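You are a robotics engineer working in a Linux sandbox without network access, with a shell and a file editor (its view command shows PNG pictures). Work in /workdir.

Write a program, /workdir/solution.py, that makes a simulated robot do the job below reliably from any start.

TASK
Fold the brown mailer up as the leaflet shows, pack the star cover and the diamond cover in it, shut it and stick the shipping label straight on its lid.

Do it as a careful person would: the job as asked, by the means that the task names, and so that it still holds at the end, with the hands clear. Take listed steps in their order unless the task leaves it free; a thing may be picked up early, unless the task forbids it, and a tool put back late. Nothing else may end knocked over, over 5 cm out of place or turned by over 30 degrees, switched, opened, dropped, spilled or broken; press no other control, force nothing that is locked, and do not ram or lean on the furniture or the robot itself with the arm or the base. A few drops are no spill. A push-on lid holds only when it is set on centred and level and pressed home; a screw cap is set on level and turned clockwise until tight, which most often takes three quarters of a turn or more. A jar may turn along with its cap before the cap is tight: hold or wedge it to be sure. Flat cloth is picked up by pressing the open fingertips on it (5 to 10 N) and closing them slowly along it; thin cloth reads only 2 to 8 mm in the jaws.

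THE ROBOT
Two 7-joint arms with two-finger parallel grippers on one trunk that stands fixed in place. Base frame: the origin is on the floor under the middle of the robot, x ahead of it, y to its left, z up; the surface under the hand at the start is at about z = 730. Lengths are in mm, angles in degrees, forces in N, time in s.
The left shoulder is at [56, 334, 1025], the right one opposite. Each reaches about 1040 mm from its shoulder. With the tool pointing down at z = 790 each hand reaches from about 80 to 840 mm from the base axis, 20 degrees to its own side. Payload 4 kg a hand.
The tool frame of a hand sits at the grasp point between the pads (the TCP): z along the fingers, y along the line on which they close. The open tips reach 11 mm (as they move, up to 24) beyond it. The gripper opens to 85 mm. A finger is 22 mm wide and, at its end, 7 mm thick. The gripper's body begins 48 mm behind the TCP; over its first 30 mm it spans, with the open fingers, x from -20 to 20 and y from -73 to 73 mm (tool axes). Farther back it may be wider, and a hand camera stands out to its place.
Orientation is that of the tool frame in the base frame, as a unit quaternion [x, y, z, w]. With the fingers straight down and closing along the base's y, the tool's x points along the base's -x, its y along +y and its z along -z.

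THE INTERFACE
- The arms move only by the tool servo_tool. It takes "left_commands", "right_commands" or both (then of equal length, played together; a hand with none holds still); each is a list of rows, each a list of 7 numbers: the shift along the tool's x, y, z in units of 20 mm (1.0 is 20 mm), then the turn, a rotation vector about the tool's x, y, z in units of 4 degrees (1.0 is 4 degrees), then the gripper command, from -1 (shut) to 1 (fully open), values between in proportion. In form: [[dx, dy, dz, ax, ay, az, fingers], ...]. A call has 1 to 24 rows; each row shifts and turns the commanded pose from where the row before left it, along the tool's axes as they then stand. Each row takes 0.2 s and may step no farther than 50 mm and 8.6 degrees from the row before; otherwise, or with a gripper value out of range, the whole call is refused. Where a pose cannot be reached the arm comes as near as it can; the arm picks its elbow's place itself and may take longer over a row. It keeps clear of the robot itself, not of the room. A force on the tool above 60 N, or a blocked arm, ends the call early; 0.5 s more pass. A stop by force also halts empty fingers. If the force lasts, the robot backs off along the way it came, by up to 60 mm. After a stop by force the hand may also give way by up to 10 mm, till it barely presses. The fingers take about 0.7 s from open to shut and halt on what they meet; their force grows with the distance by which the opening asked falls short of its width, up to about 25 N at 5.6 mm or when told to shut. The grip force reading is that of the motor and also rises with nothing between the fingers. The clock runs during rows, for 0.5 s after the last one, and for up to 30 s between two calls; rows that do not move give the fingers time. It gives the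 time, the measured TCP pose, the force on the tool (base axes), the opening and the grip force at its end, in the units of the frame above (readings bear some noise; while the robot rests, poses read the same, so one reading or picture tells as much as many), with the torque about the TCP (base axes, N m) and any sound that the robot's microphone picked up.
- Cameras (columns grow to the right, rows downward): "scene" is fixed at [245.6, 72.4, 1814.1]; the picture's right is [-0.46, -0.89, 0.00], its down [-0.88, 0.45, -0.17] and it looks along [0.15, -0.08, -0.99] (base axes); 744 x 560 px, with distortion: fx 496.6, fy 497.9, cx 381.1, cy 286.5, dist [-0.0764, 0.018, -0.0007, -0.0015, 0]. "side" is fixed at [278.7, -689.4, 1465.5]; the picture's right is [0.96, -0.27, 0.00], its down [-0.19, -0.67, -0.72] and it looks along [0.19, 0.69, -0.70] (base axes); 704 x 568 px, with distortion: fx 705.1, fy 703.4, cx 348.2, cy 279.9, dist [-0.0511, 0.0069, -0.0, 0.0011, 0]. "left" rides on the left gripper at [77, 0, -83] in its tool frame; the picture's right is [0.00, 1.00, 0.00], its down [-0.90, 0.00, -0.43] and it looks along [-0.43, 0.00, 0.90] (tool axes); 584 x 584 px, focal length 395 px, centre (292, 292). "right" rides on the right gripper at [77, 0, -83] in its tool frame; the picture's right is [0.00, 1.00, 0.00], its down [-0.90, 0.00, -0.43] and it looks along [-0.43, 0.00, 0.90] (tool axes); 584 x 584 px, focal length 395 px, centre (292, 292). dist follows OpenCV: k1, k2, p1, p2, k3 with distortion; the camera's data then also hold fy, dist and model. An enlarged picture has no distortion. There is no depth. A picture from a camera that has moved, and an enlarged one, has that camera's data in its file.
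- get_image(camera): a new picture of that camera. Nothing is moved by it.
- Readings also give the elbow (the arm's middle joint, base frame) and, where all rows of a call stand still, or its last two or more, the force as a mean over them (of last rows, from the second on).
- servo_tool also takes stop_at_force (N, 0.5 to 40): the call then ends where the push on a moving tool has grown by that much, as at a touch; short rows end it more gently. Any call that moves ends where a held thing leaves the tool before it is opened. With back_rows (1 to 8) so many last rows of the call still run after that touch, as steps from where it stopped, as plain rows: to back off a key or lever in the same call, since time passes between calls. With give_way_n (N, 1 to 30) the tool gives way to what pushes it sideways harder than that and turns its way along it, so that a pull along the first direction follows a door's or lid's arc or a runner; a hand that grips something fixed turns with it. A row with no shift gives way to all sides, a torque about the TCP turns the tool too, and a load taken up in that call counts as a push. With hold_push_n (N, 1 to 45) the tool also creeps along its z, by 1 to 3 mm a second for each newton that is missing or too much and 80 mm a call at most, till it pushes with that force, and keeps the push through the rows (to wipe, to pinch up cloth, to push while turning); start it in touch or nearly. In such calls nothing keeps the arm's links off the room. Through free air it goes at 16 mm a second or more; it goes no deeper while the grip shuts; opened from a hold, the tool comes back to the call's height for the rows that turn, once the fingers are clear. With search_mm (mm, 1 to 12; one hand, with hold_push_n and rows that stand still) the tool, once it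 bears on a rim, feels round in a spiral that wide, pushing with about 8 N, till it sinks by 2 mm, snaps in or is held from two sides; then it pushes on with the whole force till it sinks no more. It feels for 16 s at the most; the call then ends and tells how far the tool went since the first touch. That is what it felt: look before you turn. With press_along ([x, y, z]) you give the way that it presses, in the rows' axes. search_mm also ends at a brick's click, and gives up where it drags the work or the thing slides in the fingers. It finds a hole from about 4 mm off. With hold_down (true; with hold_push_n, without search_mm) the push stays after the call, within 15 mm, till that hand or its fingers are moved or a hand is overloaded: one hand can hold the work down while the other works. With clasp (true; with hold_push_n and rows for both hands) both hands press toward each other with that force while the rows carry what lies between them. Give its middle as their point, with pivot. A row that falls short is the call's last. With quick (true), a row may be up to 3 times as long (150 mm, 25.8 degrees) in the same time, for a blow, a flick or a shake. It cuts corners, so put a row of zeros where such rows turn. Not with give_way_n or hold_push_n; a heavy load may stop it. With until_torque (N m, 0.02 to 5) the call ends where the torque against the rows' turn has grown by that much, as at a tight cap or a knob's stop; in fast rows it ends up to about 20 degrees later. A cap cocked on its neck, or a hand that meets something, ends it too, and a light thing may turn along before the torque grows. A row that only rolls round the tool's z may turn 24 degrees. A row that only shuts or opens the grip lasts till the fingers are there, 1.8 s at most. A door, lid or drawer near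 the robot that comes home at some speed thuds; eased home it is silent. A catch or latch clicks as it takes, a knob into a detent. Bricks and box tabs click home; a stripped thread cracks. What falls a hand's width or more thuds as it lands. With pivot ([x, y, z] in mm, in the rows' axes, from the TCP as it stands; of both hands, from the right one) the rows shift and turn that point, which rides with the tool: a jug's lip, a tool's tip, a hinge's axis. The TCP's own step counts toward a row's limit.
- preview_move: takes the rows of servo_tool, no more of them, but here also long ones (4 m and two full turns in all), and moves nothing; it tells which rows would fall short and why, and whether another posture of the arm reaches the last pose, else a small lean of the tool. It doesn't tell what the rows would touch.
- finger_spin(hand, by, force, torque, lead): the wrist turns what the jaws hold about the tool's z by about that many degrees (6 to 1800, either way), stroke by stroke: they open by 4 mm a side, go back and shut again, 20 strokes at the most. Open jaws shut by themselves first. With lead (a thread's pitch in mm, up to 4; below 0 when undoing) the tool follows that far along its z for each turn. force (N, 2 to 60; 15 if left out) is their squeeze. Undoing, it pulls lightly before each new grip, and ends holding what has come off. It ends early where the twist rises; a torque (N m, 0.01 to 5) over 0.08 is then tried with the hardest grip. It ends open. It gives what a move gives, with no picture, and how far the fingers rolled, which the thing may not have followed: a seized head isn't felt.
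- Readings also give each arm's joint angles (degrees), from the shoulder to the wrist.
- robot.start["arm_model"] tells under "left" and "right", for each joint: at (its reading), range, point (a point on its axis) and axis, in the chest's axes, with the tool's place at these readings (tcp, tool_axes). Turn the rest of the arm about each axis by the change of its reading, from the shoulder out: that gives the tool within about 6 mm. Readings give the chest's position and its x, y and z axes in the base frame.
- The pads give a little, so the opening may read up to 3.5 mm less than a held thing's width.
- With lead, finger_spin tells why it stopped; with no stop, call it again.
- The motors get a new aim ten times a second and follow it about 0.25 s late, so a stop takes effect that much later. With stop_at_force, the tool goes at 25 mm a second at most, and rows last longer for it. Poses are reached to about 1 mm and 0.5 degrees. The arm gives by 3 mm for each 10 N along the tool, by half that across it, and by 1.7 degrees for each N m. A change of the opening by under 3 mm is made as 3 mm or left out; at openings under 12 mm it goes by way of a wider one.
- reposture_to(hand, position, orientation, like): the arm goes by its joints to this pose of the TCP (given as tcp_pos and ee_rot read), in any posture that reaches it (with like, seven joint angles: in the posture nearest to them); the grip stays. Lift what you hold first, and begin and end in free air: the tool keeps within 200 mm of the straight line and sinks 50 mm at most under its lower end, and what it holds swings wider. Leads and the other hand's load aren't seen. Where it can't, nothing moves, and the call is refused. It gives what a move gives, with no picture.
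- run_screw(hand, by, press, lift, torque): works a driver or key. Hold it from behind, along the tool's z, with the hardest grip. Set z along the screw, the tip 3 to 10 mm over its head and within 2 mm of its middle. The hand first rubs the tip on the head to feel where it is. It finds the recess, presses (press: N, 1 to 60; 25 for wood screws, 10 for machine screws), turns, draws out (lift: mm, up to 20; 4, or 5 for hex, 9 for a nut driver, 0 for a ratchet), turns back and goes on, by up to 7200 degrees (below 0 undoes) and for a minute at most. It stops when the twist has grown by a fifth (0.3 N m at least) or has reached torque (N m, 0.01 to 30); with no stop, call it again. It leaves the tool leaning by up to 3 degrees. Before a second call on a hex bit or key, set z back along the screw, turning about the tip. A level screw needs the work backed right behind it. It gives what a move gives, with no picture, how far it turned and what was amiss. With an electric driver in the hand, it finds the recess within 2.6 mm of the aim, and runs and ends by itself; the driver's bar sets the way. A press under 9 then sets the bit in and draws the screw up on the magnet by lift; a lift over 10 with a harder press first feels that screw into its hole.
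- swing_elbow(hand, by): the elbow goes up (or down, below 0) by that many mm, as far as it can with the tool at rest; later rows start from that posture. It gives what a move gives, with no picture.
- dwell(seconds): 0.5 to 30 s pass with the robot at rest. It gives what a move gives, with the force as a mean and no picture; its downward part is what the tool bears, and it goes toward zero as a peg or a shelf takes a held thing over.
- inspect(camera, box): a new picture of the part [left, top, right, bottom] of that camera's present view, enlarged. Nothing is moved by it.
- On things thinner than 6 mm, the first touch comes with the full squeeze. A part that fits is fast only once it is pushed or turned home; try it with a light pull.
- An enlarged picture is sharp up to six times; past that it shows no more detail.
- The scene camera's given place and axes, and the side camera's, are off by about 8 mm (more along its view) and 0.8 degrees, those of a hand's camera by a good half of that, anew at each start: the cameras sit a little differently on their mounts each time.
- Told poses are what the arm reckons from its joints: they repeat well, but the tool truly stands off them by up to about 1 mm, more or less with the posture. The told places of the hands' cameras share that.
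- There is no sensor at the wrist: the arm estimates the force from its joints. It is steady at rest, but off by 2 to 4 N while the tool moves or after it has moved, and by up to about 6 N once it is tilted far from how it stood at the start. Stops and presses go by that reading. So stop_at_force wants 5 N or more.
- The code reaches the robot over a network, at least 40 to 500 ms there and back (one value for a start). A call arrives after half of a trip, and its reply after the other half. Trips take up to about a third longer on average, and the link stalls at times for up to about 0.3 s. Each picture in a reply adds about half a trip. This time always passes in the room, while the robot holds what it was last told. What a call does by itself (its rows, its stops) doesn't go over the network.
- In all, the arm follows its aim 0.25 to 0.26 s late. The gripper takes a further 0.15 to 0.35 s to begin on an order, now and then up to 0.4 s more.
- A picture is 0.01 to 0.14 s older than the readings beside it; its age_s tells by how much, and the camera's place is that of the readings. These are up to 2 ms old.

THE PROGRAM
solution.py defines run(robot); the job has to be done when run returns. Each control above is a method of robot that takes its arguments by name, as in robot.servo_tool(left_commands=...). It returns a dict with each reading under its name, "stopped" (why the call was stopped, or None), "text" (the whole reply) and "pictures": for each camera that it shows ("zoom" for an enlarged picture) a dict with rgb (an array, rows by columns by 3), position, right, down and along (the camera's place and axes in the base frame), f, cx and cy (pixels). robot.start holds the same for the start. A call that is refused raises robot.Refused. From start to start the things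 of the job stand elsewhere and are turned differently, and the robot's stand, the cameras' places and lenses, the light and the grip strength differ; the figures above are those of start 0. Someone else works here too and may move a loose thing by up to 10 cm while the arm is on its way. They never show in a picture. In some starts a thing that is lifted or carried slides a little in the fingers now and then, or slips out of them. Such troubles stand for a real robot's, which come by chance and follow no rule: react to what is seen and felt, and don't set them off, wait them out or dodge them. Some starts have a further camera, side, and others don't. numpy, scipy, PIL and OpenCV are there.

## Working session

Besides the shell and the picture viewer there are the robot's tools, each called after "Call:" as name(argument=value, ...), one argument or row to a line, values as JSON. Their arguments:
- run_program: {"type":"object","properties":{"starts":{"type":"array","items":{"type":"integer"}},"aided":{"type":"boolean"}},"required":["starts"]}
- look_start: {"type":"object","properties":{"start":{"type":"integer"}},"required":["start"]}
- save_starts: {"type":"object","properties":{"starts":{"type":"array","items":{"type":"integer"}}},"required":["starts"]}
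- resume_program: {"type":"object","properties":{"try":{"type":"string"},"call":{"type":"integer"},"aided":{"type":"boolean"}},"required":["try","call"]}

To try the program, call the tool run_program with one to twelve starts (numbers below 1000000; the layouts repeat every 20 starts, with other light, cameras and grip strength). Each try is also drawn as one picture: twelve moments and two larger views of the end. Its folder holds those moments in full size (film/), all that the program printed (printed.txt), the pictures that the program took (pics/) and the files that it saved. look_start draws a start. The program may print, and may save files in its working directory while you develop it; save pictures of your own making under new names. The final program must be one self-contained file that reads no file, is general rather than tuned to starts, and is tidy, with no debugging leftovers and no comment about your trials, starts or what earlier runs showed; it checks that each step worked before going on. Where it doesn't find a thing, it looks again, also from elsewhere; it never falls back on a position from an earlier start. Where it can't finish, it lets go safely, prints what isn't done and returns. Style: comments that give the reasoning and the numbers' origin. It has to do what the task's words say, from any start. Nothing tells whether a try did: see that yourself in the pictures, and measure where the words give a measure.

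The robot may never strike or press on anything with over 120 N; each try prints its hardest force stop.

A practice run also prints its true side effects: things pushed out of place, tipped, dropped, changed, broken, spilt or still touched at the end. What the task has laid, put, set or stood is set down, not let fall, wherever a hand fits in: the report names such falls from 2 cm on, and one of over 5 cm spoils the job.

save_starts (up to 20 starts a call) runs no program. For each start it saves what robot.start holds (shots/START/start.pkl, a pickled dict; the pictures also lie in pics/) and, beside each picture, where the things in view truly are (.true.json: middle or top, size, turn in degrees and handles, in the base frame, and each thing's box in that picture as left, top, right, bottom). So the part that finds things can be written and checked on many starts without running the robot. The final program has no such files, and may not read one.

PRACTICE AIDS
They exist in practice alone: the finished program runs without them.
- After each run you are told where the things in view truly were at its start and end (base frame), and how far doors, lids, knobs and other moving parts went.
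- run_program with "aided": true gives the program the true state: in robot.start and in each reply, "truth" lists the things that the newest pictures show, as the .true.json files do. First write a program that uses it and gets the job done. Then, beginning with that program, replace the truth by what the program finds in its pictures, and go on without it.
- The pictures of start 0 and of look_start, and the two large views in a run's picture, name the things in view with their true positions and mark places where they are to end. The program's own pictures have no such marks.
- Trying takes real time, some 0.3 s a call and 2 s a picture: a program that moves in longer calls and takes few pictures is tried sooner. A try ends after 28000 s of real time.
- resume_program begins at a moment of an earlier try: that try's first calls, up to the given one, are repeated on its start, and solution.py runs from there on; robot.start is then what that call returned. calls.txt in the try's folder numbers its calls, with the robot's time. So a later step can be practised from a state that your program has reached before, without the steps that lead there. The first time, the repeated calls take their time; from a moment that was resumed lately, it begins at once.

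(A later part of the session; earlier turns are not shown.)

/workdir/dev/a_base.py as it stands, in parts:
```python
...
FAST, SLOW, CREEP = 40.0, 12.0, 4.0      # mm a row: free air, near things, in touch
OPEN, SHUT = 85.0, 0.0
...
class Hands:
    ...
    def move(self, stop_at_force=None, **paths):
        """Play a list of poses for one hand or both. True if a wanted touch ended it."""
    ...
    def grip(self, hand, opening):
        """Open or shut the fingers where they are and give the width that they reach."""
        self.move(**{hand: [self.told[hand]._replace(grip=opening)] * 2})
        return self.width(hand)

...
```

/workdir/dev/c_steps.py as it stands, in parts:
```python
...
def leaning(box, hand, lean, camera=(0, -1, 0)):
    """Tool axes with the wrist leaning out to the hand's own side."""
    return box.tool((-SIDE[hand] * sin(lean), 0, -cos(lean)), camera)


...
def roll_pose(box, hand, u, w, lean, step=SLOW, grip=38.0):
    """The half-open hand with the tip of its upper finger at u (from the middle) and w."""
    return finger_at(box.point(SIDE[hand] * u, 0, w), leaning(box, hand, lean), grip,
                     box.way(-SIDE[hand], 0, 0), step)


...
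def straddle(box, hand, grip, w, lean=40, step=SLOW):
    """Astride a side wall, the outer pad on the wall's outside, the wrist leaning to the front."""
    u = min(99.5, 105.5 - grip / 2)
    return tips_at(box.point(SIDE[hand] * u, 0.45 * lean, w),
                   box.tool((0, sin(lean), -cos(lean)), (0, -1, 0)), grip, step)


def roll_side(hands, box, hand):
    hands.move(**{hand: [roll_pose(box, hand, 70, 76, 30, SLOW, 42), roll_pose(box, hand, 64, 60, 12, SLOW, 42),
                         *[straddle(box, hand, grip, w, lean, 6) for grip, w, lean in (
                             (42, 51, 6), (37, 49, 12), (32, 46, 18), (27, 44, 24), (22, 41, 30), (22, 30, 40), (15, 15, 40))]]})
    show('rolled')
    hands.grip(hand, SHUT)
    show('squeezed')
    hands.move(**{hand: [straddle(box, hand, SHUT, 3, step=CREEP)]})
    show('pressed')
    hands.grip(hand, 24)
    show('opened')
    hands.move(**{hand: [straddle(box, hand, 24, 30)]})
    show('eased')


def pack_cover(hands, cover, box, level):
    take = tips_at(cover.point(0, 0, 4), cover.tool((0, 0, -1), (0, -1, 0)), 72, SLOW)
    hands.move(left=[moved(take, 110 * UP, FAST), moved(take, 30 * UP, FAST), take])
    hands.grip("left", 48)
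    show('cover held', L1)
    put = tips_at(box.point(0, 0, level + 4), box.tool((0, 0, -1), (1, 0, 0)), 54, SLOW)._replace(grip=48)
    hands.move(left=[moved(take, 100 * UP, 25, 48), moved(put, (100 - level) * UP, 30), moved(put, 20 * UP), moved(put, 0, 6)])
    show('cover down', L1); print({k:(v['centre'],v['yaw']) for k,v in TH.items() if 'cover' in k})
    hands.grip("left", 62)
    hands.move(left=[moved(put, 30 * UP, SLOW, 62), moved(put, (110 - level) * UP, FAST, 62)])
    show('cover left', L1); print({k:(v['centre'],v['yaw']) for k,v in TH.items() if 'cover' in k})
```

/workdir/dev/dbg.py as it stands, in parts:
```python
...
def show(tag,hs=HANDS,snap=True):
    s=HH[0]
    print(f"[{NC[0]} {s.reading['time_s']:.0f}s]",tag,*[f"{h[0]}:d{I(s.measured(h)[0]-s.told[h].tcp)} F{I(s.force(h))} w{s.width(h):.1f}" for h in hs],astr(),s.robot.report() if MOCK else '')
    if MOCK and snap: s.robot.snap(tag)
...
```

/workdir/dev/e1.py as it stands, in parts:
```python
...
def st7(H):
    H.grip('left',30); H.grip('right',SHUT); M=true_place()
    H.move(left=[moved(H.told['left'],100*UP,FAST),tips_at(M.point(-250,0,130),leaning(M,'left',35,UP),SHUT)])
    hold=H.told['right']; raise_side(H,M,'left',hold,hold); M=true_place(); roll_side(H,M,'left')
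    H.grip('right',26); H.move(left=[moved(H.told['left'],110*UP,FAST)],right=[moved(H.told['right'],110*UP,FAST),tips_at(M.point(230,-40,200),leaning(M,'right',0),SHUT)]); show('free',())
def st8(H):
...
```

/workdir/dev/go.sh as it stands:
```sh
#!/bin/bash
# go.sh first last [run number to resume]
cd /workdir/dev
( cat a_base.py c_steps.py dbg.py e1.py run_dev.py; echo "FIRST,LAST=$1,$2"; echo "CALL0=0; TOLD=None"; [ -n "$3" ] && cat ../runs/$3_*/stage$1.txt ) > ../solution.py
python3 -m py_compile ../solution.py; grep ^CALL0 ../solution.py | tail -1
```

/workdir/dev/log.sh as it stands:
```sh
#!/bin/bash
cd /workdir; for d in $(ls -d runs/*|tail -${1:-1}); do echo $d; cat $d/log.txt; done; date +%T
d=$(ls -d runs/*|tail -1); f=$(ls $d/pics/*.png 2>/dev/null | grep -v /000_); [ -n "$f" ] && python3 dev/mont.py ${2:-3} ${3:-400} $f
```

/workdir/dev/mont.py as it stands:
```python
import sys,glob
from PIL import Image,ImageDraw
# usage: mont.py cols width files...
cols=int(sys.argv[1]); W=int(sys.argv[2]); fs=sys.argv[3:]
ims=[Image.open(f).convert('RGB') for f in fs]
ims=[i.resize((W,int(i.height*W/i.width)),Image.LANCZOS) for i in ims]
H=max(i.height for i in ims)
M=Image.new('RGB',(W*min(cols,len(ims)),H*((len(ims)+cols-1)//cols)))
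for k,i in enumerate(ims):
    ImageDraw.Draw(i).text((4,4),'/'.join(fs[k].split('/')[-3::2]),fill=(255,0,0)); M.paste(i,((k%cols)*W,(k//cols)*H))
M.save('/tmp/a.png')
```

```bash
/workdir/dev/log.sh; cat /workdir/dev/mock.py /workdir/dev/t.py
```

```text
runs/027_start3
  stopped: row 13 (right hand): the held thing left the tool; the commanded pose is now th
[52 156s] rolled l:d1,2,4 F1,0,-2 w3.1 r:d1,0,5 F0,-1,13 w15.6 lbe=90 lfe=90 low=6 rbe=90 rfe=90 riw=106 row=90 rwt=69 bw~=91 fw~=92 M=[490,-16,740]-90t0 
[53 158s] squeezed l:d1,2,4 F1,1,-1 w3.1 r:d1,-1,4 F2,-1,11 w9.5 riw=111 M=[490,-16,741]-90t0 
[54 159s] pressed l:d1,2,4 F0,2,-2 w3.1 r:d1,0,16 F-4,-6,37 w9.5  
[55 161s] opened l:d1,2,4 F0,-2,-2 w3.1 r:d0,0,17 F1,0,2 w24.5 riw=104 rwt=67 bw~=93 M=[490,-17,741]-90t0 
[56 163s] eased l:d1,1,4 F0,-1,-2 w3.1 r:d0,0,0 F-1,-1,0 w24.5 riw=102 rwt=60 bw~=91 fw~=90 M=[489,-18,741]-90t0 
--- stage 6 ends at call 56
[61 173s] under l:d0,2,3 F-1,1,-1 w0.0 r:d0,0,0 F1,2,1 w9.2 bw=84 riw=118 rwt=62 M=[490,-17,775]-91t19 
[62 175s] ramp l:d0,3,3 F-4,1,-2 w0.0 r:d1,0,1 F1,-2,3 w9.2 lbe=86 liw=6 low=46 lwt=6 M=[491,-10,742]-91t1 
[63 178s] turned l:d-1,2,4 F-2,2,0 w37.7 r:d1,1,2 F1,0,5 w9.2 liw=4 low=72 M=[490,-9,741]-91t1 
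[64 180s] roll 105 95 l:d0,3,3 F-1,1,-1 w38.1 r:d1,1,2 F1,0,4 w9.2 lbe=89 low=88 bw~=83 fw~=85 M=[490,-9,741]-91t0 
[65 181s] roll 84 90 l:d1,3,4 F-1,1,0 w38.1 r:d1,0,1 F1,0,6 w9.2 lbe=96 lfe=96 liw=13 low=91 lwt=22 M=[490,-10,741]-91t0 
  stopped: row 12 (left hand): the held thing left the tool; the commanded pose is now the
[67 187s] rolled l:d1,-1,9 F-4,-3,20 w18.7 r:d1,1,1 F3,2,2 w9.2 lbe=89 lfe=89 liw=90 low=89 lwt=79 bw~=85 fw~=83 M=[492,-9,740]-91t0 
[68 188s] squeezed l:d1,2,6 F-3,-1,13 w9.5 r:d1,0,1 F3,-1,1 w9.2 liw=104 lwt=76 M=[492,-10,741]-91t0 
  ! 69 heard: click, click
[69 190s] pressed l:d1,1,17 F-10,-1,40 w9.5 r:d1,0,2 F3,-1,1 w9.2 liw=99 lwt=81 
[70 192s] opened l:d1,2,17 F-2,-2,-3 w24.5 r:d1,1,1 F1,2,2 w9.2 fw~=85 M=[491,-9,741]-91t0 
[71 193s] eased l:d1,1,0 F-2,0,-1 w24.5 r:d1,1,1 F1,1,2 w9.2  
  stopped: row 9 (left hand): the arm was blocked; the commanded pose is now the measured 
  ! 73 stops so far: 1
TROUBLE stopped in row 9 (left hand): the arm was blocked; the commanded pose is now the measured one
[73 198s] error l:d0,0,0 F-2,-5,2 w24.8 r:d0,0,0 F2,2,-4 w15.6 riw=122 rwt=56 M=[443,-100,880]-93t25 
17:18:24
"""Rough local stand-in for the robot and mailer (own model, for path checks only)."""
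import numpy as np, mujoco, pickle, json, glob, cv2
from scipy.spatial.transform import Rotation as Rot
from scipy.spatial import ConvexHull
T=1.45
def mir(p): return [(-u,v) for u,v in p]
def flp(p): return [(u,-v) for u,v in p]
def sym(p): return p+mir(p)[::-1]
EAR=[(100,60.4),(148,60.4),(152.3,64.8),(152.3,102.2),(128,116.1),(100,117.9)]
WING=[(92,122.4),(101,123.6),(109,127.3),(119.5,134.8),(132.3,149.1),(145.8,169.6),(145.8,205.4),(92,225.3)]
def band(u0,u1,h0,h1): return [(u0,-h0),(u1,-h1),(u1,h1),(u0,h0)]
PAN={'floor':(None,None,None,band(-103.3,103.3,57.4,57.4)),
 'front wall':('floor',(0,-57.4),(-1,0),sym([(100,-57.4),(100,-120.4)])),
 'back wall':('floor',(0,57.4),(1,0),sym([(100,57.4),(100,120.4)])),
 'lid':('back wall',(0,120.4),(1,0),sym([(92,120.4),(92,231.9)])),
 'tuck flap':('lid',(0,231.9),(1,0),sym([(87.5,231.9),(87.5,267.6),(86,274.5),(81.6,281.2),(73.4,286.4),(66.5,287.8)]))}
for n,s in(('right',1),('left',-1)):
    f=(lambda p:p) if s>0 else mir
    PAN[n+' front ear']=('front wall',(s*100,-90),(0,-s),f(flp(EAR)))
    PAN[n+' back ear']=('back wall',(s*100,90),(0,-s),f(EAR))
    PAN[n+' lid wing']=('lid',(s*92,175),(0,-s),f(WING))
    PAN[n+' outer wall']=('floor',(s*103.3,0),(0,-s),f(band(103.3,166.3,58.4,58.6)))
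    PAN[n+' wall top']=(n+' outer wall',(s*166.3,0),(0,-s),f(band(166.3,173.1,54.6,54.3)))
    PAN[n+' inner wall']=(n+' wall top',(s*173.1,0),(0,-s),f(band(173.1,233.3,54.3,51.5)))
LEN={'front wall':200,'back wall':200,'lid':184,'tuck flap':175,'ear':58,'wing':103,'outer wall':115,'top':185,'inner wall':185}
def S(a): return ' '.join(f'{x/1000:.6f}' for x in np.ravel(a))
def ext(p,x0,x1=None): return [(s*(x0 if x1 is None else x1[i]),y,z) for i,(y,z) in enumerate(p) for s in(1,-1)]
def cyl(r,z0,z1,n=12): return [(r*np.cos(a),r*np.sin(a),z) for a in np.arange(n)*2*np.pi/n for z in(z0,z1)]
def box(x0,x1,y0,y1,z0,z1): return [(x,y,z) for x in(x0,x1) for y in(y0,y1) for z in(z0,z1)]
class Arm:
    def __init__(s,m,chest):
        s.at=np.radians(m['at']); s.lo,s.hi=np.radians(m['range']).T; s.pt=np.array(m['point'])+chest; s.ax=np.array(m['axis']); s.ax/=np.linalg.norm(s.ax,axis=1)[:,None]
        s.tcp=np.array(m['tcp'])+chest; s.R0=Rot.from_matrix(np.array(m['tool_axes']).T).as_matrix(); s.q=s.at.copy()
        s.K=[np.array([[0,-a[2],a[1]],[a[2],0,-a[0]],[-a[1],a[0],0]]) for a in s.ax]
    def fk(s,q):
        R=np.eye(3); t=np.zeros(3); P=[]; A=[]
        for i in range(7):
            P.append(R@s.pt[i]+t); A.append(R@s.ax[i]); d=q[i]-s.at[i]
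            Q=np.eye(3)+np.sin(d)*s.K[i]+(1-np.cos(d))*s.K[i]@s.K[i]; t=t+R@(s.pt[i]-Q@s.pt[i]); R=R@Q
        return R@s.tcp+t,R@s.R0,np.array(P),np.array(A)
    def ik(s,p,R,q=None,it=25):
        q=(s.q if q is None else q).copy()
        for k in range(it):
            p0,R0,P,A=s.fk(q); e=np.r_[(p-p0)/300,Rot.from_matrix(R@R0.T).as_rotvec()]
            if np.abs(e).max()<3e-4: break
            J=np.vstack([np.cross(A,p0-P).T/300,A.T]); free=np.ones(7)
            for _ in range(3):
                Jf=J*free; dq=Jf.T@np.linalg.solve(Jf@Jf.T+2e-3*np.eye(6),e)
                bad=((q<=s.lo+1e-6)&(dq<0))|((q>=s.hi-1e-6)&(dq>0))
                if not bad.any(): break
                free[bad]=0
            q=np.clip(q+dq*min(1,.2/np.abs(dq).max()),s.lo,s.hi)
        return q,np.linalg.norm(e[:3])*300,np.degrees(np.linalg.norm(e[3:]))
def segdist(a,b,c,d):
    t=np.linspace(0,1,15)[:,None]; A=a+(b-a)*t; B=c+(d-c)*t
    return np.sqrt(((A[:,None]-B[None])**2).sum(2).min())
def layout(start):
    th={}
    for f in glob.glob(f'/workdir/shots/{start%20}/pics/*.true.json'):
        for t in json.load(open(f))['things']: th[t['name']]=t
    c=th['star cover']; A=Rot.from_euler('z',c['yaw'],degrees=True).as_matrix()
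    return th,np.array([*c['centre'][:2],738.7])+A@[290,-30,0],c['yaw']
class Mock:
    class Refused(Exception): pass
    def __init__(s,start=3,mu_card=.4,mu_side=.4,mu_pad=.8,mu_board=.35,k=1.,keep=.6,seed=0,err=0.,verbose=True):
        s.verbose=verbose; s.rng=np.random.default_rng(seed); s.keep=keep
        st=pickle.load(open(f'/workdir/shots/{start%20}/start.pkl','rb')); th,O,yaw=layout(start); s.O=O; s.yaw=yaw
        s.arm={h:Arm(st['arm_model'][h],np.array(st['chest position'])) for h in('left','right')}
        meshes=[]; s.verts={}
        def G(name,v,rgb,mu,pri,ct,ca,mass=None,extra=''):
            meshes.append(f'<mesh name="{name}" vertex="{S(v)}"/>')
            return f'<geom name="{name}" type="mesh" mesh="{name}" rgba="{rgb} 1" friction="{mu} 0.004 0.0001" priority="{pri}" contype="{ct}" conaffinity="{ca}" '+(f'mass="{mass}"' if mass else 'density="140"')+f' {extra}/>'
        def panel(n):
            par,pv,ax,poly=PAN[n]; x=''
            if par:
                L=[v for kk,v in LEN.items() if n.endswith(kk)][0]; kk=.42*L/200*k
                x+=f'<joint name="{n}" pos="{S([*pv,0])}" axis="{ax[0]} {ax[1]} 0" range="-60 175" stiffness="{kk*7}" damping="{kk*.03}" armature="3e-5" solreflimit=".004 1" solimplimit=".95 .99 .001"/>'
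            polys=[poly]
            if n=='floor':
                polys=[band(-94.4,94.4,57.4,57.4)]
                for sg in(1,-1):
                    polys+=[band(sg*98.9,sg*103.3,57.4,57.4)]+[[(sg*94.4,a),(sg*98.9,a),(sg*98.9,b),(sg*94.4,b)] for a,b in((-57.4,-42),(-18,18),(42,57.4))]
            for i,p in enumerate(polys): x+=G(n+('' if i==0 else f'#{i}'),[(u,v,w) for u,v in p for w in(-T,T)],'.72 .53 .3',mu_card,0,1,15)
            if n.endswith('inner wall'):
                sg=np.sign(pv[0])
                for v in(-30,30): x+=f'<body pos="{S([sg*235.2,v,0])}"><joint type="slide" axis="{sg} 0 0" range="-.003 0" stiffness="500" damping="3" armature=".01"/><geom name="{n} tab#{v}" type="capsule" fromto="0 -.008 0 0 .008 0" size=".0008" mass=".0002" friction=".2" priority="1" contype="1" conaffinity="1"/></body>'
            for c in PAN:
                if PAN[c][0]==n: x+=f'<body name="{c}">{panel(c)}</body>'
            return x
        def hand(h,ct,ca):
            c=h[0].upper()+'.'; g=lambda n,v,rgb='.25 .25 .25',mu=mu_side,mass=.01,extra='':G(c+n,v,rgb,mu,2,ct,ca,mass,extra)
            x='<freejoint/><inertial pos="0 0 0" mass="2" diaginertia=".02 .02 .02"/>'
            x+=g('palm',ext([(22,-49),(43,-85),(37,-108),(-37,-108),(-43,-85),(-22,-49)],13))+g('base',cyl(38,-165,-104))+g('wrist',cyl(42,-340,-165),'.9 .9 .9')
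            x+=g('block',box(-56,-32,-16,16,-125,-86))+g('cam',np.array(box(-14,14,-14,14,-28,0))@Rot.from_euler('y',-25.5,degrees=True).as_matrix().T+[77,0,-85])+g('vision',box(36,72,-46,46,-172,-148),'.9 .9 .9')
            for sg in(1,-1):
                t='+' if sg>0 else '-'; M=lambda v:np.array(v)*[1,sg,1]
                x+=f'<body name="{c}link{t}" pos="{S([0,sg*13.2,-77.5])}" gravcomp="1"><joint name="{c}a{t}" axis="{-sg} 0 0" armature=".004" damping=".5" range="-5.5 40.3" solreflimit=".004 1" solimplimit=".99 .999 .001"/>'+g('link'+t,ext([(-6,-5),(6,-5),(6,62),(-6,62)],0,[19.5,19.5,14,14]))
                x+=f'<body pos="0 0 .0575" gravcomp="1"><joint name="{c}b{t}" axis="{-sg} 0 0" armature=".002"/>'
                x+=g('pad'+t,M(box(-10,10,-7.7,-6,7,42.5)+box(-9,9,-7,-6,44,44.5)),'.1 .1 .1',mu_pad,extra='condim="4"')+g('finger'+t,M(box(-11,11,-6.2,-.7,7,44.5)),'.55 .55 .55')
                x+=g('follower'+t,M(ext([(-6,0),(-1,38),(4.5,38),(5.5,33),(24,-5),(18,-12.5),(-4,-5)],0,[13,7,7,7,13,13,13])))+'</body></body>'
                x+=f'<body name="{c}coupler{t}" pos="0 {sg*.06} -.08" euler="1 0 0" gravcomp="1">'+g('coupler'+t,box(-16,16,-6,6,-5,54))+'</body>'
            return f'<body name="{h}" gravcomp="1" pos="{S(st[h+"_tcp_pos"])}" quat="{" ".join(map(str,np.roll(st[h+"_ee_rot"],1)))}">{x}</body>'
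        W=lambda n,v,rgb:G(n,v,rgb,mu_board,1,8,7)
        m=th['brown mailer']
        world=f'<body pos="{S(O)}" euler="0 0 {yaw}">'+W('board',box(-450,450,-140,310,-8.7,0),'.93 .93 .9')+W('table',box(-800,800,-150,620,-40,-8.7),'.9 .85 .6')+W('feeder',box(275,395,2,120,0,74),'.2 .22 .25')+W('label',box(285,385,-22,70,74.5,75),'1 1 1')+W('leaflet',[(u,v,w) for u in(-225,225) for v,w in((350,-9),(490,262),(560,-9))],'.8 .85 .9')+'</body>'
        world+=W('plate',box(-150,160,-465,465,720,740),'.2 .2 .2')+W('mast',np.array(cyl(25,740,1700))+[-10,0,0],'.2 .2 .2')
        world+=f'<body name="floor" pos="{S([*m["centre"][:2],738.7+T])}" euler="0 0 {m["yaw"]}"><freejoint/>{panel("floor")}</body>'
        for n in('star cover','diamond cover'):
            world+=f'<body name="{n}" pos="{S([*th[n]["centre"][:2],748.3])}" euler="0 0 {th[n]["yaw"]}"><freejoint/>'+G(n,box(-27,27,-80,80,-9.5,9.5),'.3 .4 .7',.6,0,1,15,.06)+'</body>'
        world+=hand('left',2,13)+hand('right',4,11)
        eq=''.join(f'<joint joint1="{c}.b{t}" joint2="{c}.a{t}" polycoef="0 -1 0 0 0" solref=".004 1" solimp=".99 .999 .001"/>' for c in'LR' for t in'+-')+''.join(f'<joint joint1="{c}.a+" joint2="{c}.a-" solref=".004 1" solimp=".99 .999 .001"/>' for c in'LR')
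        s.m=mujoco.MjModel.from_xml_string(f'<mujoco><option timestep=".002" integrator="implicitfast" cone="elliptic" impratio="10" noslip_iterations="3"/><default><geom solref=".004 1" solimp=".95 .99 .001"/></default><asset>{"".join(meshes)}</asset><worldbody>{world}</worldbody><equality>{eq}</equality><actuator><position joint="L.a+" kp="60" forcerange="-2.9 2.9"/><position joint="R.a+" kp="60" forcerange="-2.9 2.9"/></actuator></mujoco>')
        s.d=mujoco.MjData(s.m); s.names=[n for n in PAN if n!='floor']; s.qa=np.array([s.m.joint(n).qposadr[0] for n in s.names])
        s.cmd={h:(np.array(st[h+'_tcp_pos']),Rot.from_quat(st[h+'_ee_rot']).as_matrix()) for h in s.arm}; s.aim={h:[s.cmd[h][0].copy(),np.roll(st[h+'_ee_rot'],1)] for h in s.arm}
        s.bias={h:s.rng.normal(0,err,3) for h in s.arm}
        s.g={h:85. for h in s.arm}; s.ga=dict(s.g); s.bid={h:s.m.body(h).id for h in s.arm}
        for c in'LR':
            for t in'+-': s.d.joint(f'{c}.a{t}').qpos=np.arcsin(37/57.5); s.d.joint(f'{c}.b{t}').qpos=-np.arcsin(37/57.5)
        s.gn=[s.m.geom(i).name.split('#')[0] for i in range(s.m.ngeom)]
        s.r=np.zeros(len(s.qa)); s.p=s.r.copy(); s.latched=set(); s.sound=''
        s.touch={}; s.warn={}; s.frames=[]; s.hull={}; s.qlog=[]; s.film=None
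        mujoco.mj_forward(s.m,s.d); s.run(.2); s.start=dict(st); s.start.update(s.reply())
    def pose(s,h): b=s.bid[h]; return s.d.xpos[b]*1000-s.bias[h],s.d.xmat[b].reshape(3,3).copy()
    def width(s,h): return 2*(5.5+57.5*np.sin(s.d.joint(h[0].upper()+'.a+').qpos[0]))
    def force(s,h):
        p,R=s.pose(h); return -R@(np.array([2.2,2.2,2.3])*(R.T@(s.aim[h][0]-p)))
    def run(s,t,goal=None):
        n=int(round(t/.01)); c0=dict(s.cmd); d=s.d; m=s.m; e=np.zeros(3); Q={}
        for h in s.arm:
            q0=np.roll(Rot.from_matrix(c0[h][1]).as_quat(),1); q1=np.roll(Rot.from_matrix((goal or c0).get(h,c0[h])[1]).as_quat(),1)
            q0*=np.sign(q0@s.aim[h][1]); q1*=np.sign(q1@q0); Q[h]=(q0,q1,(goal or c0).get(h,c0[h])[0])
            c=h[0].upper(); a=d.joint(c+'.a+').qpos[0]; F=np.array([13.2+57.5*np.sin(a)+18,-77.5+57.5*np.cos(a)-6.5]); dr=(np.arcsin(37/57.5)-a)
            Dp=np.array([30.6+31.5*np.cos(dr)+3.76*np.sin(dr),-83.5+31.5*np.sin(dr)-3.76*np.cos(dr)])+[1.5,-2]; an=np.arctan2(*(F-Dp))
            for sg,tt in((1,'+'),(-1,'-')):
                b=m.body(f'{c}.coupler{tt}'); b.pos[:]=[0,sg*Dp[0]/1000,Dp[1]/1000]; b.quat[:]=[np.cos(an/2),-sg*np.sin(an/2),0,0]; b.sameframe[:]=0
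        for i in range(n):
            f=(i+1)/n
            for h in s.arm:
                q0,q1,p1=Q[h]; A=s.aim[h]; A[0]+=(c0[h][0]+(p1-c0[h][0])*f-A[0])*.1; A[1]=A[1]+(q0+(q1-q0)*f-A[1])*.1; A[1]/=np.sqrt(A[1]@A[1])
                b=s.bid[h]; v=m.body_dofadr[b]; mujoco.mju_subQuat(e,A[1],d.xquat[b])
                d.qfrc_applied[v:v+3]=-s.force(h); d.qfrc_applied[v+3:v+6]=34*e; m.dof_damping[v:v+3]=130; m.dof_damping[v+3:v+6]=1.6
                s.ga[h]+=np.clip(s.g[h]-s.ga[h],-1.2,1.2); j=d.joint(h[0].upper()+'.a+'); w=2*(5.5+57.5*np.sin(j.qpos[0]))
                d.ctrl[int(h=='right')]=np.arcsin((s.ga[h]/2-5.5)/57.5)
            mujoco.mj_step(m,d,5)
            q=d.qpos[s.qa]; r=s.r; s.p=np.clip(s.p,q-.009,q+.009); Y=np.radians(15)
            sg=np.sign(q); q=q*sg; r=np.clip(r*sg,np.maximum(s.keep*(q-Y),0),q); r+=np.where(q-r>Y,np.maximum(s.keep*q-r,0)*.01/6,0); s.r=r*sg; m.qpos_spring[s.qa]=(s.r+6*s.p)/7
            if i%5==4:
                ff=np.zeros(6); acc={}
                for kk,(g1,g2) in enumerate(d.contact.geom):
                    a,b=s.gn[g1],s.gn[g2]
                    if a[1]=='.' or b[1]=='.':
                        mujoco.mj_contactForce(m,d,kk,ff); key=(a,b) if a[1]=='.' else (b,a); key=(key[0][:5].replace('.','')+key[0][-1]*(key[0][-1] in '+-'),key[1]); acc[key]=acc.get(key,0)+ff[0]
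                for key,v in acc.items(): s.touch[key]=max(s.touch.get(key,0),v)
        for sd in('left','right'):
            a,b,c=[np.degrees(d.joint(f'{sd} {n}').qpos[0]) for n in('outer wall','wall top','inner wall')]
            if sd not in s.latched and a>87 and b>78 and b+c>177: s.latched.add(sd); s.sound='heard: click, click'
            if sd in s.latched:
                for n in('outer wall','wall top','inner wall'): m.joint(f'{sd} {n}').range[:]=np.radians([89.5,90.5])
        if goal: s.cmd.update(goal)
        if s.film is not None: s.film.append((s.d.geom_xpos.copy(),s.d.geom_xmat.copy(),f'{s.d.time:.1f}'))
    def kin(s,goal):
        for h,(p,R) in goal.items():
            a=s.arm[h]; a.q,ep,er=a.ik(p,R)
            if ep>2 or er>1: s.warn[h+' SHORT']=f'{ep:.0f}mm {er:.0f}deg q={np.degrees(a.q).round()}'
        P={h:s.arm[h].fk(s.arm[h].q)[2] for h in s.arm}; L,R=P['left'],P['right']
        s.qlog.append((s.d.time,np.degrees(s.arm['left'].q),np.degrees(s.arm['right'].q)))
        dd=min(segdist(L[i],L[j],R[k],R[l]) for i,j in((3,5),(5,6)) for k,l in((3,5),(5,6)))
        if dd<115: s.warn['ARMS CLOSE']=min(round(dd),s.warn.get('ARMS CLOSE',999))
        for h in P:
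            z=min(P[h][3][2],P[h][5][2])
            if z<800: s.warn[h+' LOW']=round(z)
        if np.linalg.norm(s.cmd['left'][0]-s.cmd['right'][0])<300:
            ids=[[i for i,n in enumerate(s.gn) if n[:2]==c and n[2:6] in('base','bloc','cam','visi','coup','foll','wris')] for c in('L.','R.')]
            dd,i,j=min((mujoco.mj_geomDistance(s.m,s.d,i,j,.03,None),i,j) for i in ids[0] for j in ids[1])
            if dd<.02 and dd*1000<s.warn.get('HANDS CLOSE',(99,))[0]: s.warn['HANDS CLOSE']=(round(dd*1000),s.gn[i],s.gn[j])
    def truth(s):
        out=[]
        for n,b in(('brown mailer','floor'),('star cover',)*2,('diamond cover',)*2):
            B=s.d.body(b); R=B.xmat.reshape(3,3)
            out.append(dict(name=n,centre=(B.xpos*1000).round(1).tolist(),yaw=round(float(np.degrees(np.arctan2(R[1,0],R[0,0]))),1),tilt=round(float(np.degrees(np.arccos(min(1,R[2,2])))))))
        out+=[dict(name='brown mailer '+n,now=round(float(np.degrees(q)),1)) for n,q in zip(s.names,s.d.qpos[s.qa])]
        A=Rot.from_euler('z',s.yaw,degrees=True).as_matrix()
        return out+[dict(name='white work board',centre=(s.O+A@[0,85,-4.5]).tolist(),yaw=s.yaw),dict(name='shipping label',centre=(s.O+A@[335,24,75]).tolist(),yaw=s.yaw)]
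    def reply(s,stopped=None):
        r=dict(stopped=stopped,text=s.sound,time_s=s.d.time,truth=s.truth()); s.sound=''
        for h in s.arm:
            p,R=s.pose(h); r.update({h+'_tcp_pos':p.round(1).tolist(),h+'_ee_rot':Rot.from_matrix(R).as_quat().tolist(),h+'_contact_force':s.force(h).round(1).tolist(),h+'_gripper_width':round(max(0,s.width(h)),1),h+'_joint angles':np.degrees(s.arm[h].q).round(1).tolist()})
        return r
    def servo_tool(s,left_commands=None,right_commands=None,stop_at_force=None):
        rows={h:r for h,r in(('left',left_commands),('right',right_commands)) if r}; n=len(next(iter(rows.values()))); assert n<=24; F0={h:s.force(h) for h in rows}
        for i in range(n):
            goal={}
            for h in rows:
                r=np.array(rows[h][i],float); assert np.linalg.norm(r[:3])<=2.5 and (np.linalg.norm(r[3:6])<=2.15 or (abs(r[5])<=6 and not r[:5].any())) and abs(r[6])<=1,r
                p,R=s.cmd[h]; goal[h]=(p+R@r[:3]*20,R@Rot.from_rotvec(np.radians(r[3:6]*4)).as_matrix()); s.g[h]=(r[6]+1)*42.5-(3 if r[6]==-1 else 0)
            s.kin(goal); s.run(.2,goal)
            for h in rows:
                F=s.force(h)
                if np.linalg.norm(F)>110 or (stop_at_force and np.linalg.norm(F-F0[h])>stop_at_force+3):
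                    s.cmd[h]=s.pose(h); s.run(.5); return s.reply(f'stopped in row {i+1} ({h} hand): the force on the tool '+('changed by as much as was asked' if stop_at_force else 'passed its limit'))
        s.run(.5); return s.reply()
    def reposture_to(s,hand,position,orientation,like=None):
        a=s.arm[hand]; R=Rot.from_quat(orientation).as_matrix(); a.q,_,_=a.ik(np.array(position),R,np.radians(like) if like is not None else None,200); g={hand:(np.array(position,float),R)}
        s.kin(g); s.run(3,g); s.run(.5); return s.reply()
    def dwell(s,seconds): s.run(seconds); return s.reply()
    def get_image(s,camera): return dict(text='',truth=s.truth(),pictures={})
    def inspect(s,camera,box): return dict(text='',truth=s.truth(),pictures={})
    def report(s):
        t=' '.join(f'{a}/{"".join(w[0] for w in b.split()) if b in PAN and " " in b else b}:{v:.0f}' for (a,b),v in sorted(s.touch.items()) if v>.3 and not (a[1:4]=='pad' and v>20) and not (b=='floor' and a[1:4]=='fin')); w=s.warn; s.touch={}; s.warn={}
        return (f'\n      touch {t}' if t and s.verbose else '')+(f'\n      WARN {w}' if w else '')
    def snap(s,tag=''): s.frames.append((s.d.geom_xpos.copy(),s.d.geom_xmat.copy(),tag))
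    def draw(s,fr,az=30,el=30,half=200,at=(0,20,70),size=440):
        X,Rm,tag=fr; A=Rot.from_euler('z',s.yaw+az,degrees=True).as_matrix(); c=s.O+Rot.from_euler('z',s.yaw,degrees=True).apply(at); e=np.radians(el)
        V=np.array([A[:,0],-(A[:,1]*np.sin(e)+A[:,2]*np.cos(e)),A[:,1]*np.cos(e)-A[:,2]*np.sin(e)]); k=size/2/half
        im=np.full((size,size,3),235,np.uint8); Z=np.full((size,size),1e9); ID=np.zeros((size,size),int); yy,xx=np.mgrid[:size,:size]
        for g in range(s.m.ngeom):
            if s.m.geom_type[g]!=7 or s.gn[g]=='mast': continue
            if g not in s.hull:
                i=s.m.geom_dataid[g]; v=s.m.mesh_vert[s.m.mesh_vertadr[i]:][:s.m.mesh_vertnum[i]].astype(float); H=ConvexHull(v); s.hull[g]=(v,H.simplices,H.equations[:,:3])
            v,F,N=s.hull[g]; R=Rm[g].reshape(3,3); P=((v@R.T+X[g])*1000-c)@V.T*k+[size/2,size/2,0]; N=N@R.T@V.T
            for f,n in zip(F,N):
                if n[2]>-1e-3: continue
                t=P[f]; x0,y0=np.clip(np.floor(t[:,:2].min(0)),0,size).astype(int); x1,y1=np.clip(np.ceil(t[:,:2].max(0))+1,0,size).astype(int)
                if x1<=x0 or y1<=y0: continue
                mk=np.zeros((y1-y0,x1-x0),np.uint8); cv2.fillConvexPoly(mk,((t[:,:2]-[x0,y0])*16).round().astype(np.int32),1,8,4); sl=np.s_[y0:y1,x0:x1]
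                z=np.clip(t[0,2]-(n[0]*(xx[sl]-t[0,0])+n[1]*(yy[sl]-t[0,1]))/n[2],t[:,2].min(),t[:,2].max()); ok=(mk>0)&(z<Z[sl])
                Z[sl][ok]=z[ok]; ID[sl][ok]=g+1; im[sl][ok]=np.clip(s.m.geom_rgba[g,2::-1]*255*(.7+.35*(n@[-.4,-.65,-.65])),0,255)
        ed=(ID!=np.roll(ID,1,0))|(ID!=np.roll(ID,1,1)); im[ed]=im[ed]//2
        cv2.putText(im,tag,(3,14),0,.5,(0,0,255),1); return im
    def sheet(s,frames=None,cols=4,path='/tmp/a.png',**k):
        ims=[s.draw(f,**k) for f in (frames or s.frames)]; ims+=[ims[0]*0]*(-len(ims)%cols if len(ims)>cols else 0)
        cv2.imwrite(path,np.vstack([np.hstack(ims[i:i+cols]) for i in range(0,len(ims),cols)]))
    def save(s): return dict(x=(s.r,s.p,s.latched),q=s.d.qpos.copy(),r=s.m.qpos_spring.copy(),t=s.d.time,cmd=s.cmd,aim=s.aim,g=s.g,ga=s.ga,aq={h:a.q for h,a in s.arm.items()})
    def load(s,z):
        s.d.qpos[:]=z['q']; s.d.qvel[:]=0; s.r,s.p,s.latched=z['x']; s.m.qpos_spring[:]=z['r']; s.d.time=z['t']; s.cmd,s.aim,s.g,s.ga=z['cmd'],z['aim'],z['g'],z['ga']
        for h in s.arm: s.arm[h].q=z['aq'][h]
        mujoco.mj_forward(s.m,s.d); s.run(.1); s.start.update(s.reply())
if __name__=='__main__':
    import time; r=Mock(3); t=time.time(); r.servo_tool(right_commands=[[0,0,1,0,0,0,-1]]*8); print(time.time()-t,r.d.time,r.reply()['right_tcp_pos'],r.width('right'),r.report()); r.snap('a'); r.sheet(half=450,size=700)
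import sys,pickle,os
sys.path.insert(0,'/workdir/dev'); from mock import *
# usage: t.py start first last [sheet kwargs] [mock kwargs]
st,a,b=map(int,sys.argv[1:4]); kw=eval(f'dict({sys.argv[4]})') if len(sys.argv)>4 else {}; mk=eval(f'dict({sys.argv[5]})') if len(sys.argv)>5 else {}
G={'MOCK':True}; exec(compile(''.join(open('/workdir/dev/'+f).read() for f in('a_base.py','c_steps.py','dbg.py','e1.py')),'all','exec'),G)
r=Mock(st,**mk); told=None
if a>0: z,told=pickle.load(open(f'/tmp/m{st}_{a}.pkl','rb')); r.load(z)
H=G['Hands'](r)
if told: H.told={h:G['Pose'](*t) for h,t in told.items()}
try:
    for i in range(a,b):
        G['STAGES'][i](H); pickle.dump((r.save(),{h:tuple(t) for h,t in H.told.items()}),open(f'/tmp/m{st}_{i+1}.pkl','wb'))
except G['Trouble'] as e: print('TROUBLE',e); G['show']('trouble')
if kw:
    sel=kw.pop('sel',None); r.sheet([r.frames[i] for i in sel] if sel else None,**kw)
```

View /workdir/runs/027_start3/film.png

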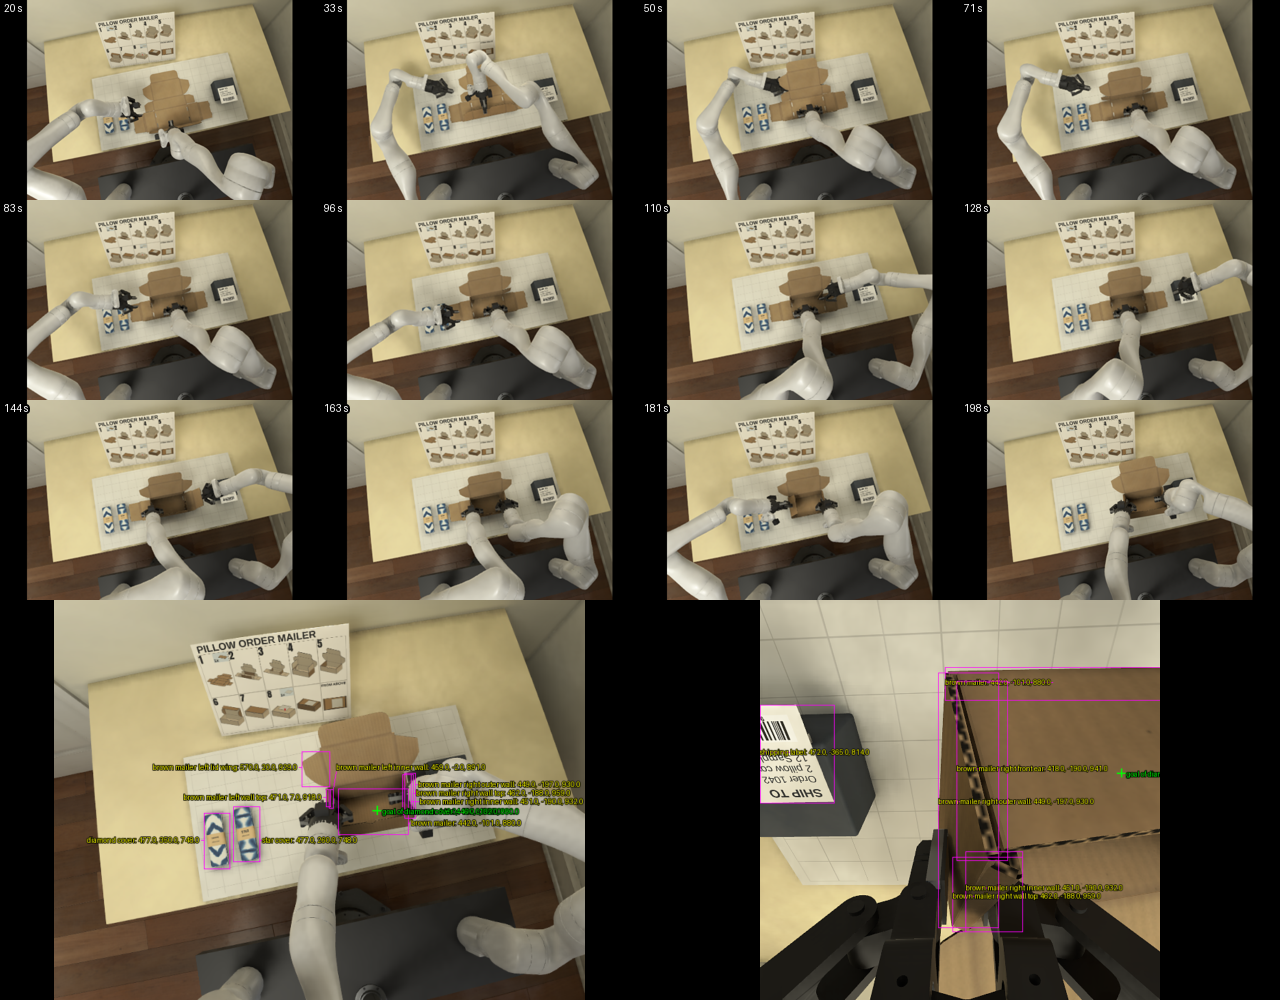

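```bash
cd /workdir; for r in 023 024 025 026; do echo == $r; cat runs/${r}_*/log.txt; done
```

```text
== 023
[64 170s] w14 r:d1,0,4 F-1,0,8 w9.2 lbe=90 lfe=90 low=6 rbe=90 rfe=90 riw=111 row=90 rwt=69 bw~=91 fw~=93 M=[487,-17,740]-91t0 
[65 171s] w10 r:d1,0,8 F-4,-2,17 w9.2  
[66 172s] w6 r:d1,0,10 F-3,-2,20 w9.2  
[67 173s] w16 r:d0,0,0 F1,0,0 w9.2 riw=109 rwt=71 M=[487,-17,741]-91t0 
time_s: 173.3
left_tcp_pos: [483.8, 82.3, 772.2]
left_ee_rot: [0.006, 0.965, -0.002, 0.261]
left_contact_force: [0.4, -0.8, -0.5]
left_wrist_torque: [0.3, 0.15, 0.12]
left_gripper_width: 2.7
left_gripper_force: 28.5
left_joint angles: [71.7, 47.8, 42.2, 123.9, 54.0, -10.8, 79.0]
left_elbow: [166.0, 32.9, 1304.2]
right_tcp_pos: [485.6, -117.1, 778.6]
right_ee_rot: [0.009, 1.0, 0.0, 0.002]
right_contact_force: [1.2, 0.3, 0.5]
right_wrist_torque: [-0.31, 0.17, 0.01]
right_gripper_width: 9.2
right_gripper_force: 14.7
right_joint angles: [-1.9, 53.1, -47.6, 98.9, 49.5, 51.2, 111.4]
right_elbow: [393.1, -348.0, 1280.9]
right joints allow a turn about the tool's z of: [360.0, -80.0]
chest position: [0.0, 0.1, 1024.7]
chest axes: [[1.0, 0.0, 0.0], [0.0, 1.0, 0.0], [0.0, 0.0, 1.0]]
['stopped', 'text', 'time_s', 'left_tcp_pos', 'left_ee_rot', 'left_contact_force', 'left_wrist_torque', 'left_gripper_width', 'left_gripper_force', 'left_joint angles', 'left_elbow', 'right_tcp_pos', 'right_ee_rot', 'right_contact_force', 'right_wrist_torque', 'right_gripper_width', 'right_gripper_force', 'right_joint angles', 'right_elbow', "right joints allow a turn about the tool's z of", 'chest position', 'chest axes', 'truth', 'pictures']
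[68 175s] open r:d0,0,0 F1,2,0 w30.9 riw=101 rwt=65 M=[487,-18,741]-91t0 
[69 176s] up r:d0,0,0 F0,1,-1 w30.3 rbe=88 rfe=88 riw=66 row=52 rwt=41 M=[488,-18,741]-91t0 
--- stage 7 ends at call 72
== 024
{}
[59 162s] g22 u91 r:d0,0,1 F0,0,3 w23.5 lbe=90 lfe=90 low=6 rbe=90 rfe=90 riw=104 row=90 rwt=70 bw~=91 fw~=92 M=[488,-18,740]-91t0 
{}
[60 164s] g19 u94 r:d0,-1,0 F0,0,4 w18.4 riw=110 M=[488,-17,740]-91t0 
{}
[61 165s] g16 u96 r:d1,0,0 F0,1,2 w18.4 M=[488,-18,740]-91t0 
{}
[62 167s] g13 u97 r:d0,0,1 F0,-3,3 w18.4 M=[488,-17,741]-91t0 
{}
  stopped: row 2 (right hand): the held thing left the tool; the commanded pose is now the
[65 171s] palm 36 r:d-1,0,0 F-1,0,0 w11.9 riw=113 rwt=63 M=[492,-19,742]-88t1 
[66 172s] palm 28 r:d0,0,1 F-1,-1,3 w11.9 riw=111 rwt=65 bw~=93 M=[491,-19,741]-89t0 
[67 173s] palm 22 r:d-1,0,0 F0,0,2 w11.6 rwt=67 M=[490,-19,741]-90t0 
[68 174s] palm 16 r:d0,0,4 F-2,0,10 w11.9 riw=108 rwt=70 
time_s: 174.1
left_tcp_pos: [484.0, 81.7, 772.4]
left_ee_rot: [0.004, 0.965, 0.0, 0.262]
left_contact_force: [-1.7, 1.2, -1.6]
left_wrist_torque: [0.21, -0.48, 0.1]
left_gripper_width: 3.1
left_grippe
[69 176s] open r:d0,0,4 F-1,0,2 w29.9 riw=100 rwt=67 bw~=91 M=[489,-19,740]-90t0 
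[70 178s] up r:d0,0,0 F2,0,-1 w29.9 rbe=88 rfe=88 riw=66 row=52 rwt=41 M=[488,-19,741]-91t0 
--- stage 7 ends at call 70
== 025
[69 175s] palm 12 l:d0,0,0 F1,-1,-1 w3.1 r:d-1,0,7 F-7,-3,25 w11.9 lbe=90 lfe=90 low=6 rfe=90 riw=107 row=90 rwt=70 bw~=93 fw~=92 M=[490,-19,740]-90t0 
[70 176s] palm 6 l:d0,0,0 F0,0,-1 w3.1 r:d-1,0,13 F-8,-4,34 w11.9  
[71 178s] released l:d-1,0,0 F-2,0,-2 w29.9 r:d-1,0,13 F-8,-4,35 w11.9 bw=84 lbe=87 fw~=85 
[72 179s] palm 0 l:d-1,0,1 F-2,0,-2 w29.9 r:d-1,0,19 F-10,-6,47 w12.2  
[73 180s] squeezed l:d-1,0,1 F-2,0,-2 w29.9 r:d-1,0,19 F-11,-6,47 w11.2 M=[489,-18,740]-89t0 
[74 182s] palm 20 l:d0,0,0 F-2,0,-2 w29.9 r:d-1,0,0 F-1,1,10 w9.9 rwt=72 M=[489,-18,741]-89t1 
[75 184s] open r:d-1,0,0 F0,1,3 w30.3 M=[489,-18,740]-89t0 
[76 185s] up r:d-1,0,-3 F2,0,0 w30.3 fw=83 bw~=84 
--- stage 7 ends at call 76
== 026
[2 189s] press 67 r:d0,1,0 F1,0,3 w0.0 fw=83 lbe=87 lfe=89 low=5 rfe=90 riw=106 row=90 rwt=73 bw~=84 M=[489,-18,740]-89t0 
[3 190s] press 63 r:d0,0,4 F-2,0,10 w0.0 riw=102 rwt=77 
  ! 4 heard: click, click
[4 191s] press 59 r:d0,0,7 F-3,0,16 w0.0 riw=99 rwt=80 
[5 192s] press 55 r:d0,1,11 F-4,-1,24 w0.0 fw=87 riw=94 rwt=86 bw~=87 
[6 193s] press 50 r:d0,2,15 F-6,-2,32 w0.0 riw=86 rwt=94 
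[7 194s] press 45 r:d0,2,20 F-7,-3,40 w0.0  
[8 196s] press 80 r:d-1,0,0 F0,0,0 w0.0  
--- stage 7 ends at call 11
```

```bash
cd /workdir/dev
python3 - <<'E'
import re
s=open('c_steps.py').read()
a=s.index('def roll_side'); b=s.index('def pack_cover')
s=s[:a]+'''def roll_side(hands, box, hand):
    hands.move(**{hand: [roll_pose(box, hand, 70, 76, 30, SLOW, 42), roll_pose(box, hand, 64, 60, 12, SLOW, 42),
                         *[straddle(box, hand, grip, w, lean, 6) for grip, w, lean in (
                             (42, 51, 6), (37, 49, 12), (32, 46, 18), (27, 44, 24), (27, 41, 30), (27, 30, 40), (27, 22, 40))]]})
    show('rolled')
    hands.move(**{hand: [straddle(box, hand, 27, 0, step=CREEP)] * 12})
    show('palm')
    hands.move(**{hand: [straddle(box, hand, 20, 6), straddle(box, hand, 15, 10)]})
    show('closing')
    hands.grip(hand, SHUT)
    show('squeezed')
    hands.grip(hand, 16)
    show('opened')
    hands.move(**{hand: [straddle(box, hand, 16, -2, step=CREEP)]})
    show('pressed')
    hands.move(**{hand: [straddle(box, hand, 16, 30)]})
    show('eased')


'''+s[b:]
open('c_steps.py','w').write(s)
s=open('e1.py').read()
s=s.replace("leaning(M,'right',0),SHUT)]); show('free',())","leaning(M,'right',0),26)]); show('free',())")
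open('e1.py','w').write(s)
E
./go.sh 5 8 022
```

```text
CALL0=50
```

Call:
resume_program(
  try="022_start3",
  call=50,
  aided=true,
)

```text
start 3: the program ran to its end; ended at 239 s after 41 calls; force stops 0; side effects: none; picture: runs/028_start3/film.png
truly, at the start (base frame, mm): brown mailer middle [447.0, -30.0, 740.0], turned -90.0 degrees; star cover middle [477.0, 260.0, 748.0], turned -90.0 degrees; brown mailer inside top [451.0, -30.0, 742.0], turned -90.0 degrees; diamond cover middle [477.0, 350.0, 748.0], turned -90.0 degrees; shipping label middle [471.0, -365.0, 814.0], turned -90.0 degrees; brown mailer right back ear middle [535.0, -155.0, 740.0], turned to 0.0 degrees (shut 90.0, open 0.0); brown mailer left inner wall middle [447.0, 174.0, 740.0], turned to 0.0 degrees (shut 90.0, open 0.0); brown mailer left wall top middle [447.0, 140.0, 740.0], turned to 0.0 degrees (shut 90.0, open 0.0); brown mailer right outer wall middle [447.0, -165.0, 740.0], turned to -0.0 degrees (shut 90.0, open 0.0); brown mailer left back ear middle [535.0, 95.0, 740.0], turned to 0.0 degrees (shut 90.0, open 0.0); brown mailer right lid wing middle [624.0, -145.0, 740.0], turned to 0.0 degrees (shut 90.0, open 0.0); brown mailer left outer wall middle [447.0, 105.0, 740.0], turned to -0.0 degrees (shut 90.0, open 0.0); brown mailer right wall top middle [447.0, -200.0, 740.0], turned to 0.0 degrees (shut 90.0, open 0.0); brown mailer back wall middle [536.0, -30.0, 740.0], turned to -0.0 degrees (shut 90.0, open 0.0); white work board middle [532.0, -30.0, 734.0], turned -90.0 degrees; brown mailer right inner wall middle [447.0, -234.0, 740.0], turned to 0.0 degrees (shut 90.0, open 0.0)
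truly, at the end (base frame, mm): brown mailer middle [494.0, -14.0, 740.0], turned -90.0 degrees; star cover middle [494.0, -11.0, 751.0], turned 0.0 degrees; brown mailer inside top [498.0, -14.0, 742.0], turned -90.0 degrees; diamond cover middle [495.0, -10.0, 770.0], turned 0.0 degrees; shipping label middle [472.0, -365.0, 814.0], turned -90.0 degrees; brown mailer lid middle [578.0, -15.0, 854.0], turned to -25.2 degrees (shut 90.0, open 0.0); brown mailer back wall middle [552.0, -14.0, 772.0], turned to 89.0 degrees (shut 90.0, open 0.0); brown mailer front wall middle [437.0, -13.0, 772.0], turned to 89.8 degrees (shut 90.0, open 0.0); brown mailer left wall top middle [495.0, 86.0, 803.0], turned to 94.1 degrees (shut 90.0, open 0.0); brown mailer right wall top middle [494.0, -114.0, 803.0], turned to 91.6 degrees (shut 90.0, open 0.0); brown mailer tuck flap middle [615.0, -15.0, 929.0], turned to -0.0 degrees (shut 90.0, open 0.0); brown mailer left inner wall middle [495.0, 82.0, 772.0], turned to 85.2 degrees (shut 90.0, open 0.0); brown mailer left lid wing middle [578.0, 101.0, 854.0], turned to 1.2 degrees (shut 90.0, open 0.0); brown mailer right inner wall middle [494.0, -110.0, 772.0], turned to 87.8 degrees (shut 90.0, open 0.0); brown mailer right lid wing middle [577.0, -130.0, 854.0], turned to 0.1 degrees (shut 90.0, open 0.0); brown mailer left outer wall middle [495.0, 90.0, 772.0], turned to 89.6 degrees (shut 90.0, open 0.0)
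truly, parts that move: brown mailer right back ear turns from 90 (shut) to 0 (open) degrees: 0 at the start, 0 to 90.8 on the way, 89.5 at the end; brown mailer left inner wall turns from 90 (shut) to 0 (open) degrees: 0 at the start, 0 to 102.1 on the way, 85.2 at the end; brown mailer left wall top turns from 90 (shut) to 0 (open) degrees: 0 at the start, 0 to 97.9 on the way, 94.1 at the end; brown mailer right outer wall turns from 90 (shut) to 0 (open) degrees: -0 at the start, -0 to 90.4 on the way, 89.6 at the end; brown mailer left back ear turns from 90 (shut) to 0 (open) degrees: 0 at the start, 0 to 90.5 on the way, 89.5 at the end; brown mailer right lid wing turns from 90 (shut) to 0 (open) degrees: 0 at the start, 0 to 0.1 on the way, 0.1 at the end; brown mailer left outer wall turns from 90 (shut) to 0 (open) degrees: -0 at the start, -0 to 90.4 on the way, 89.6 at the end; brown mailer right wall top turns from 90 (shut) to 0 (open) degrees: 0 at the start, 0 to 93.9 on the way, 91.6 at the end
```

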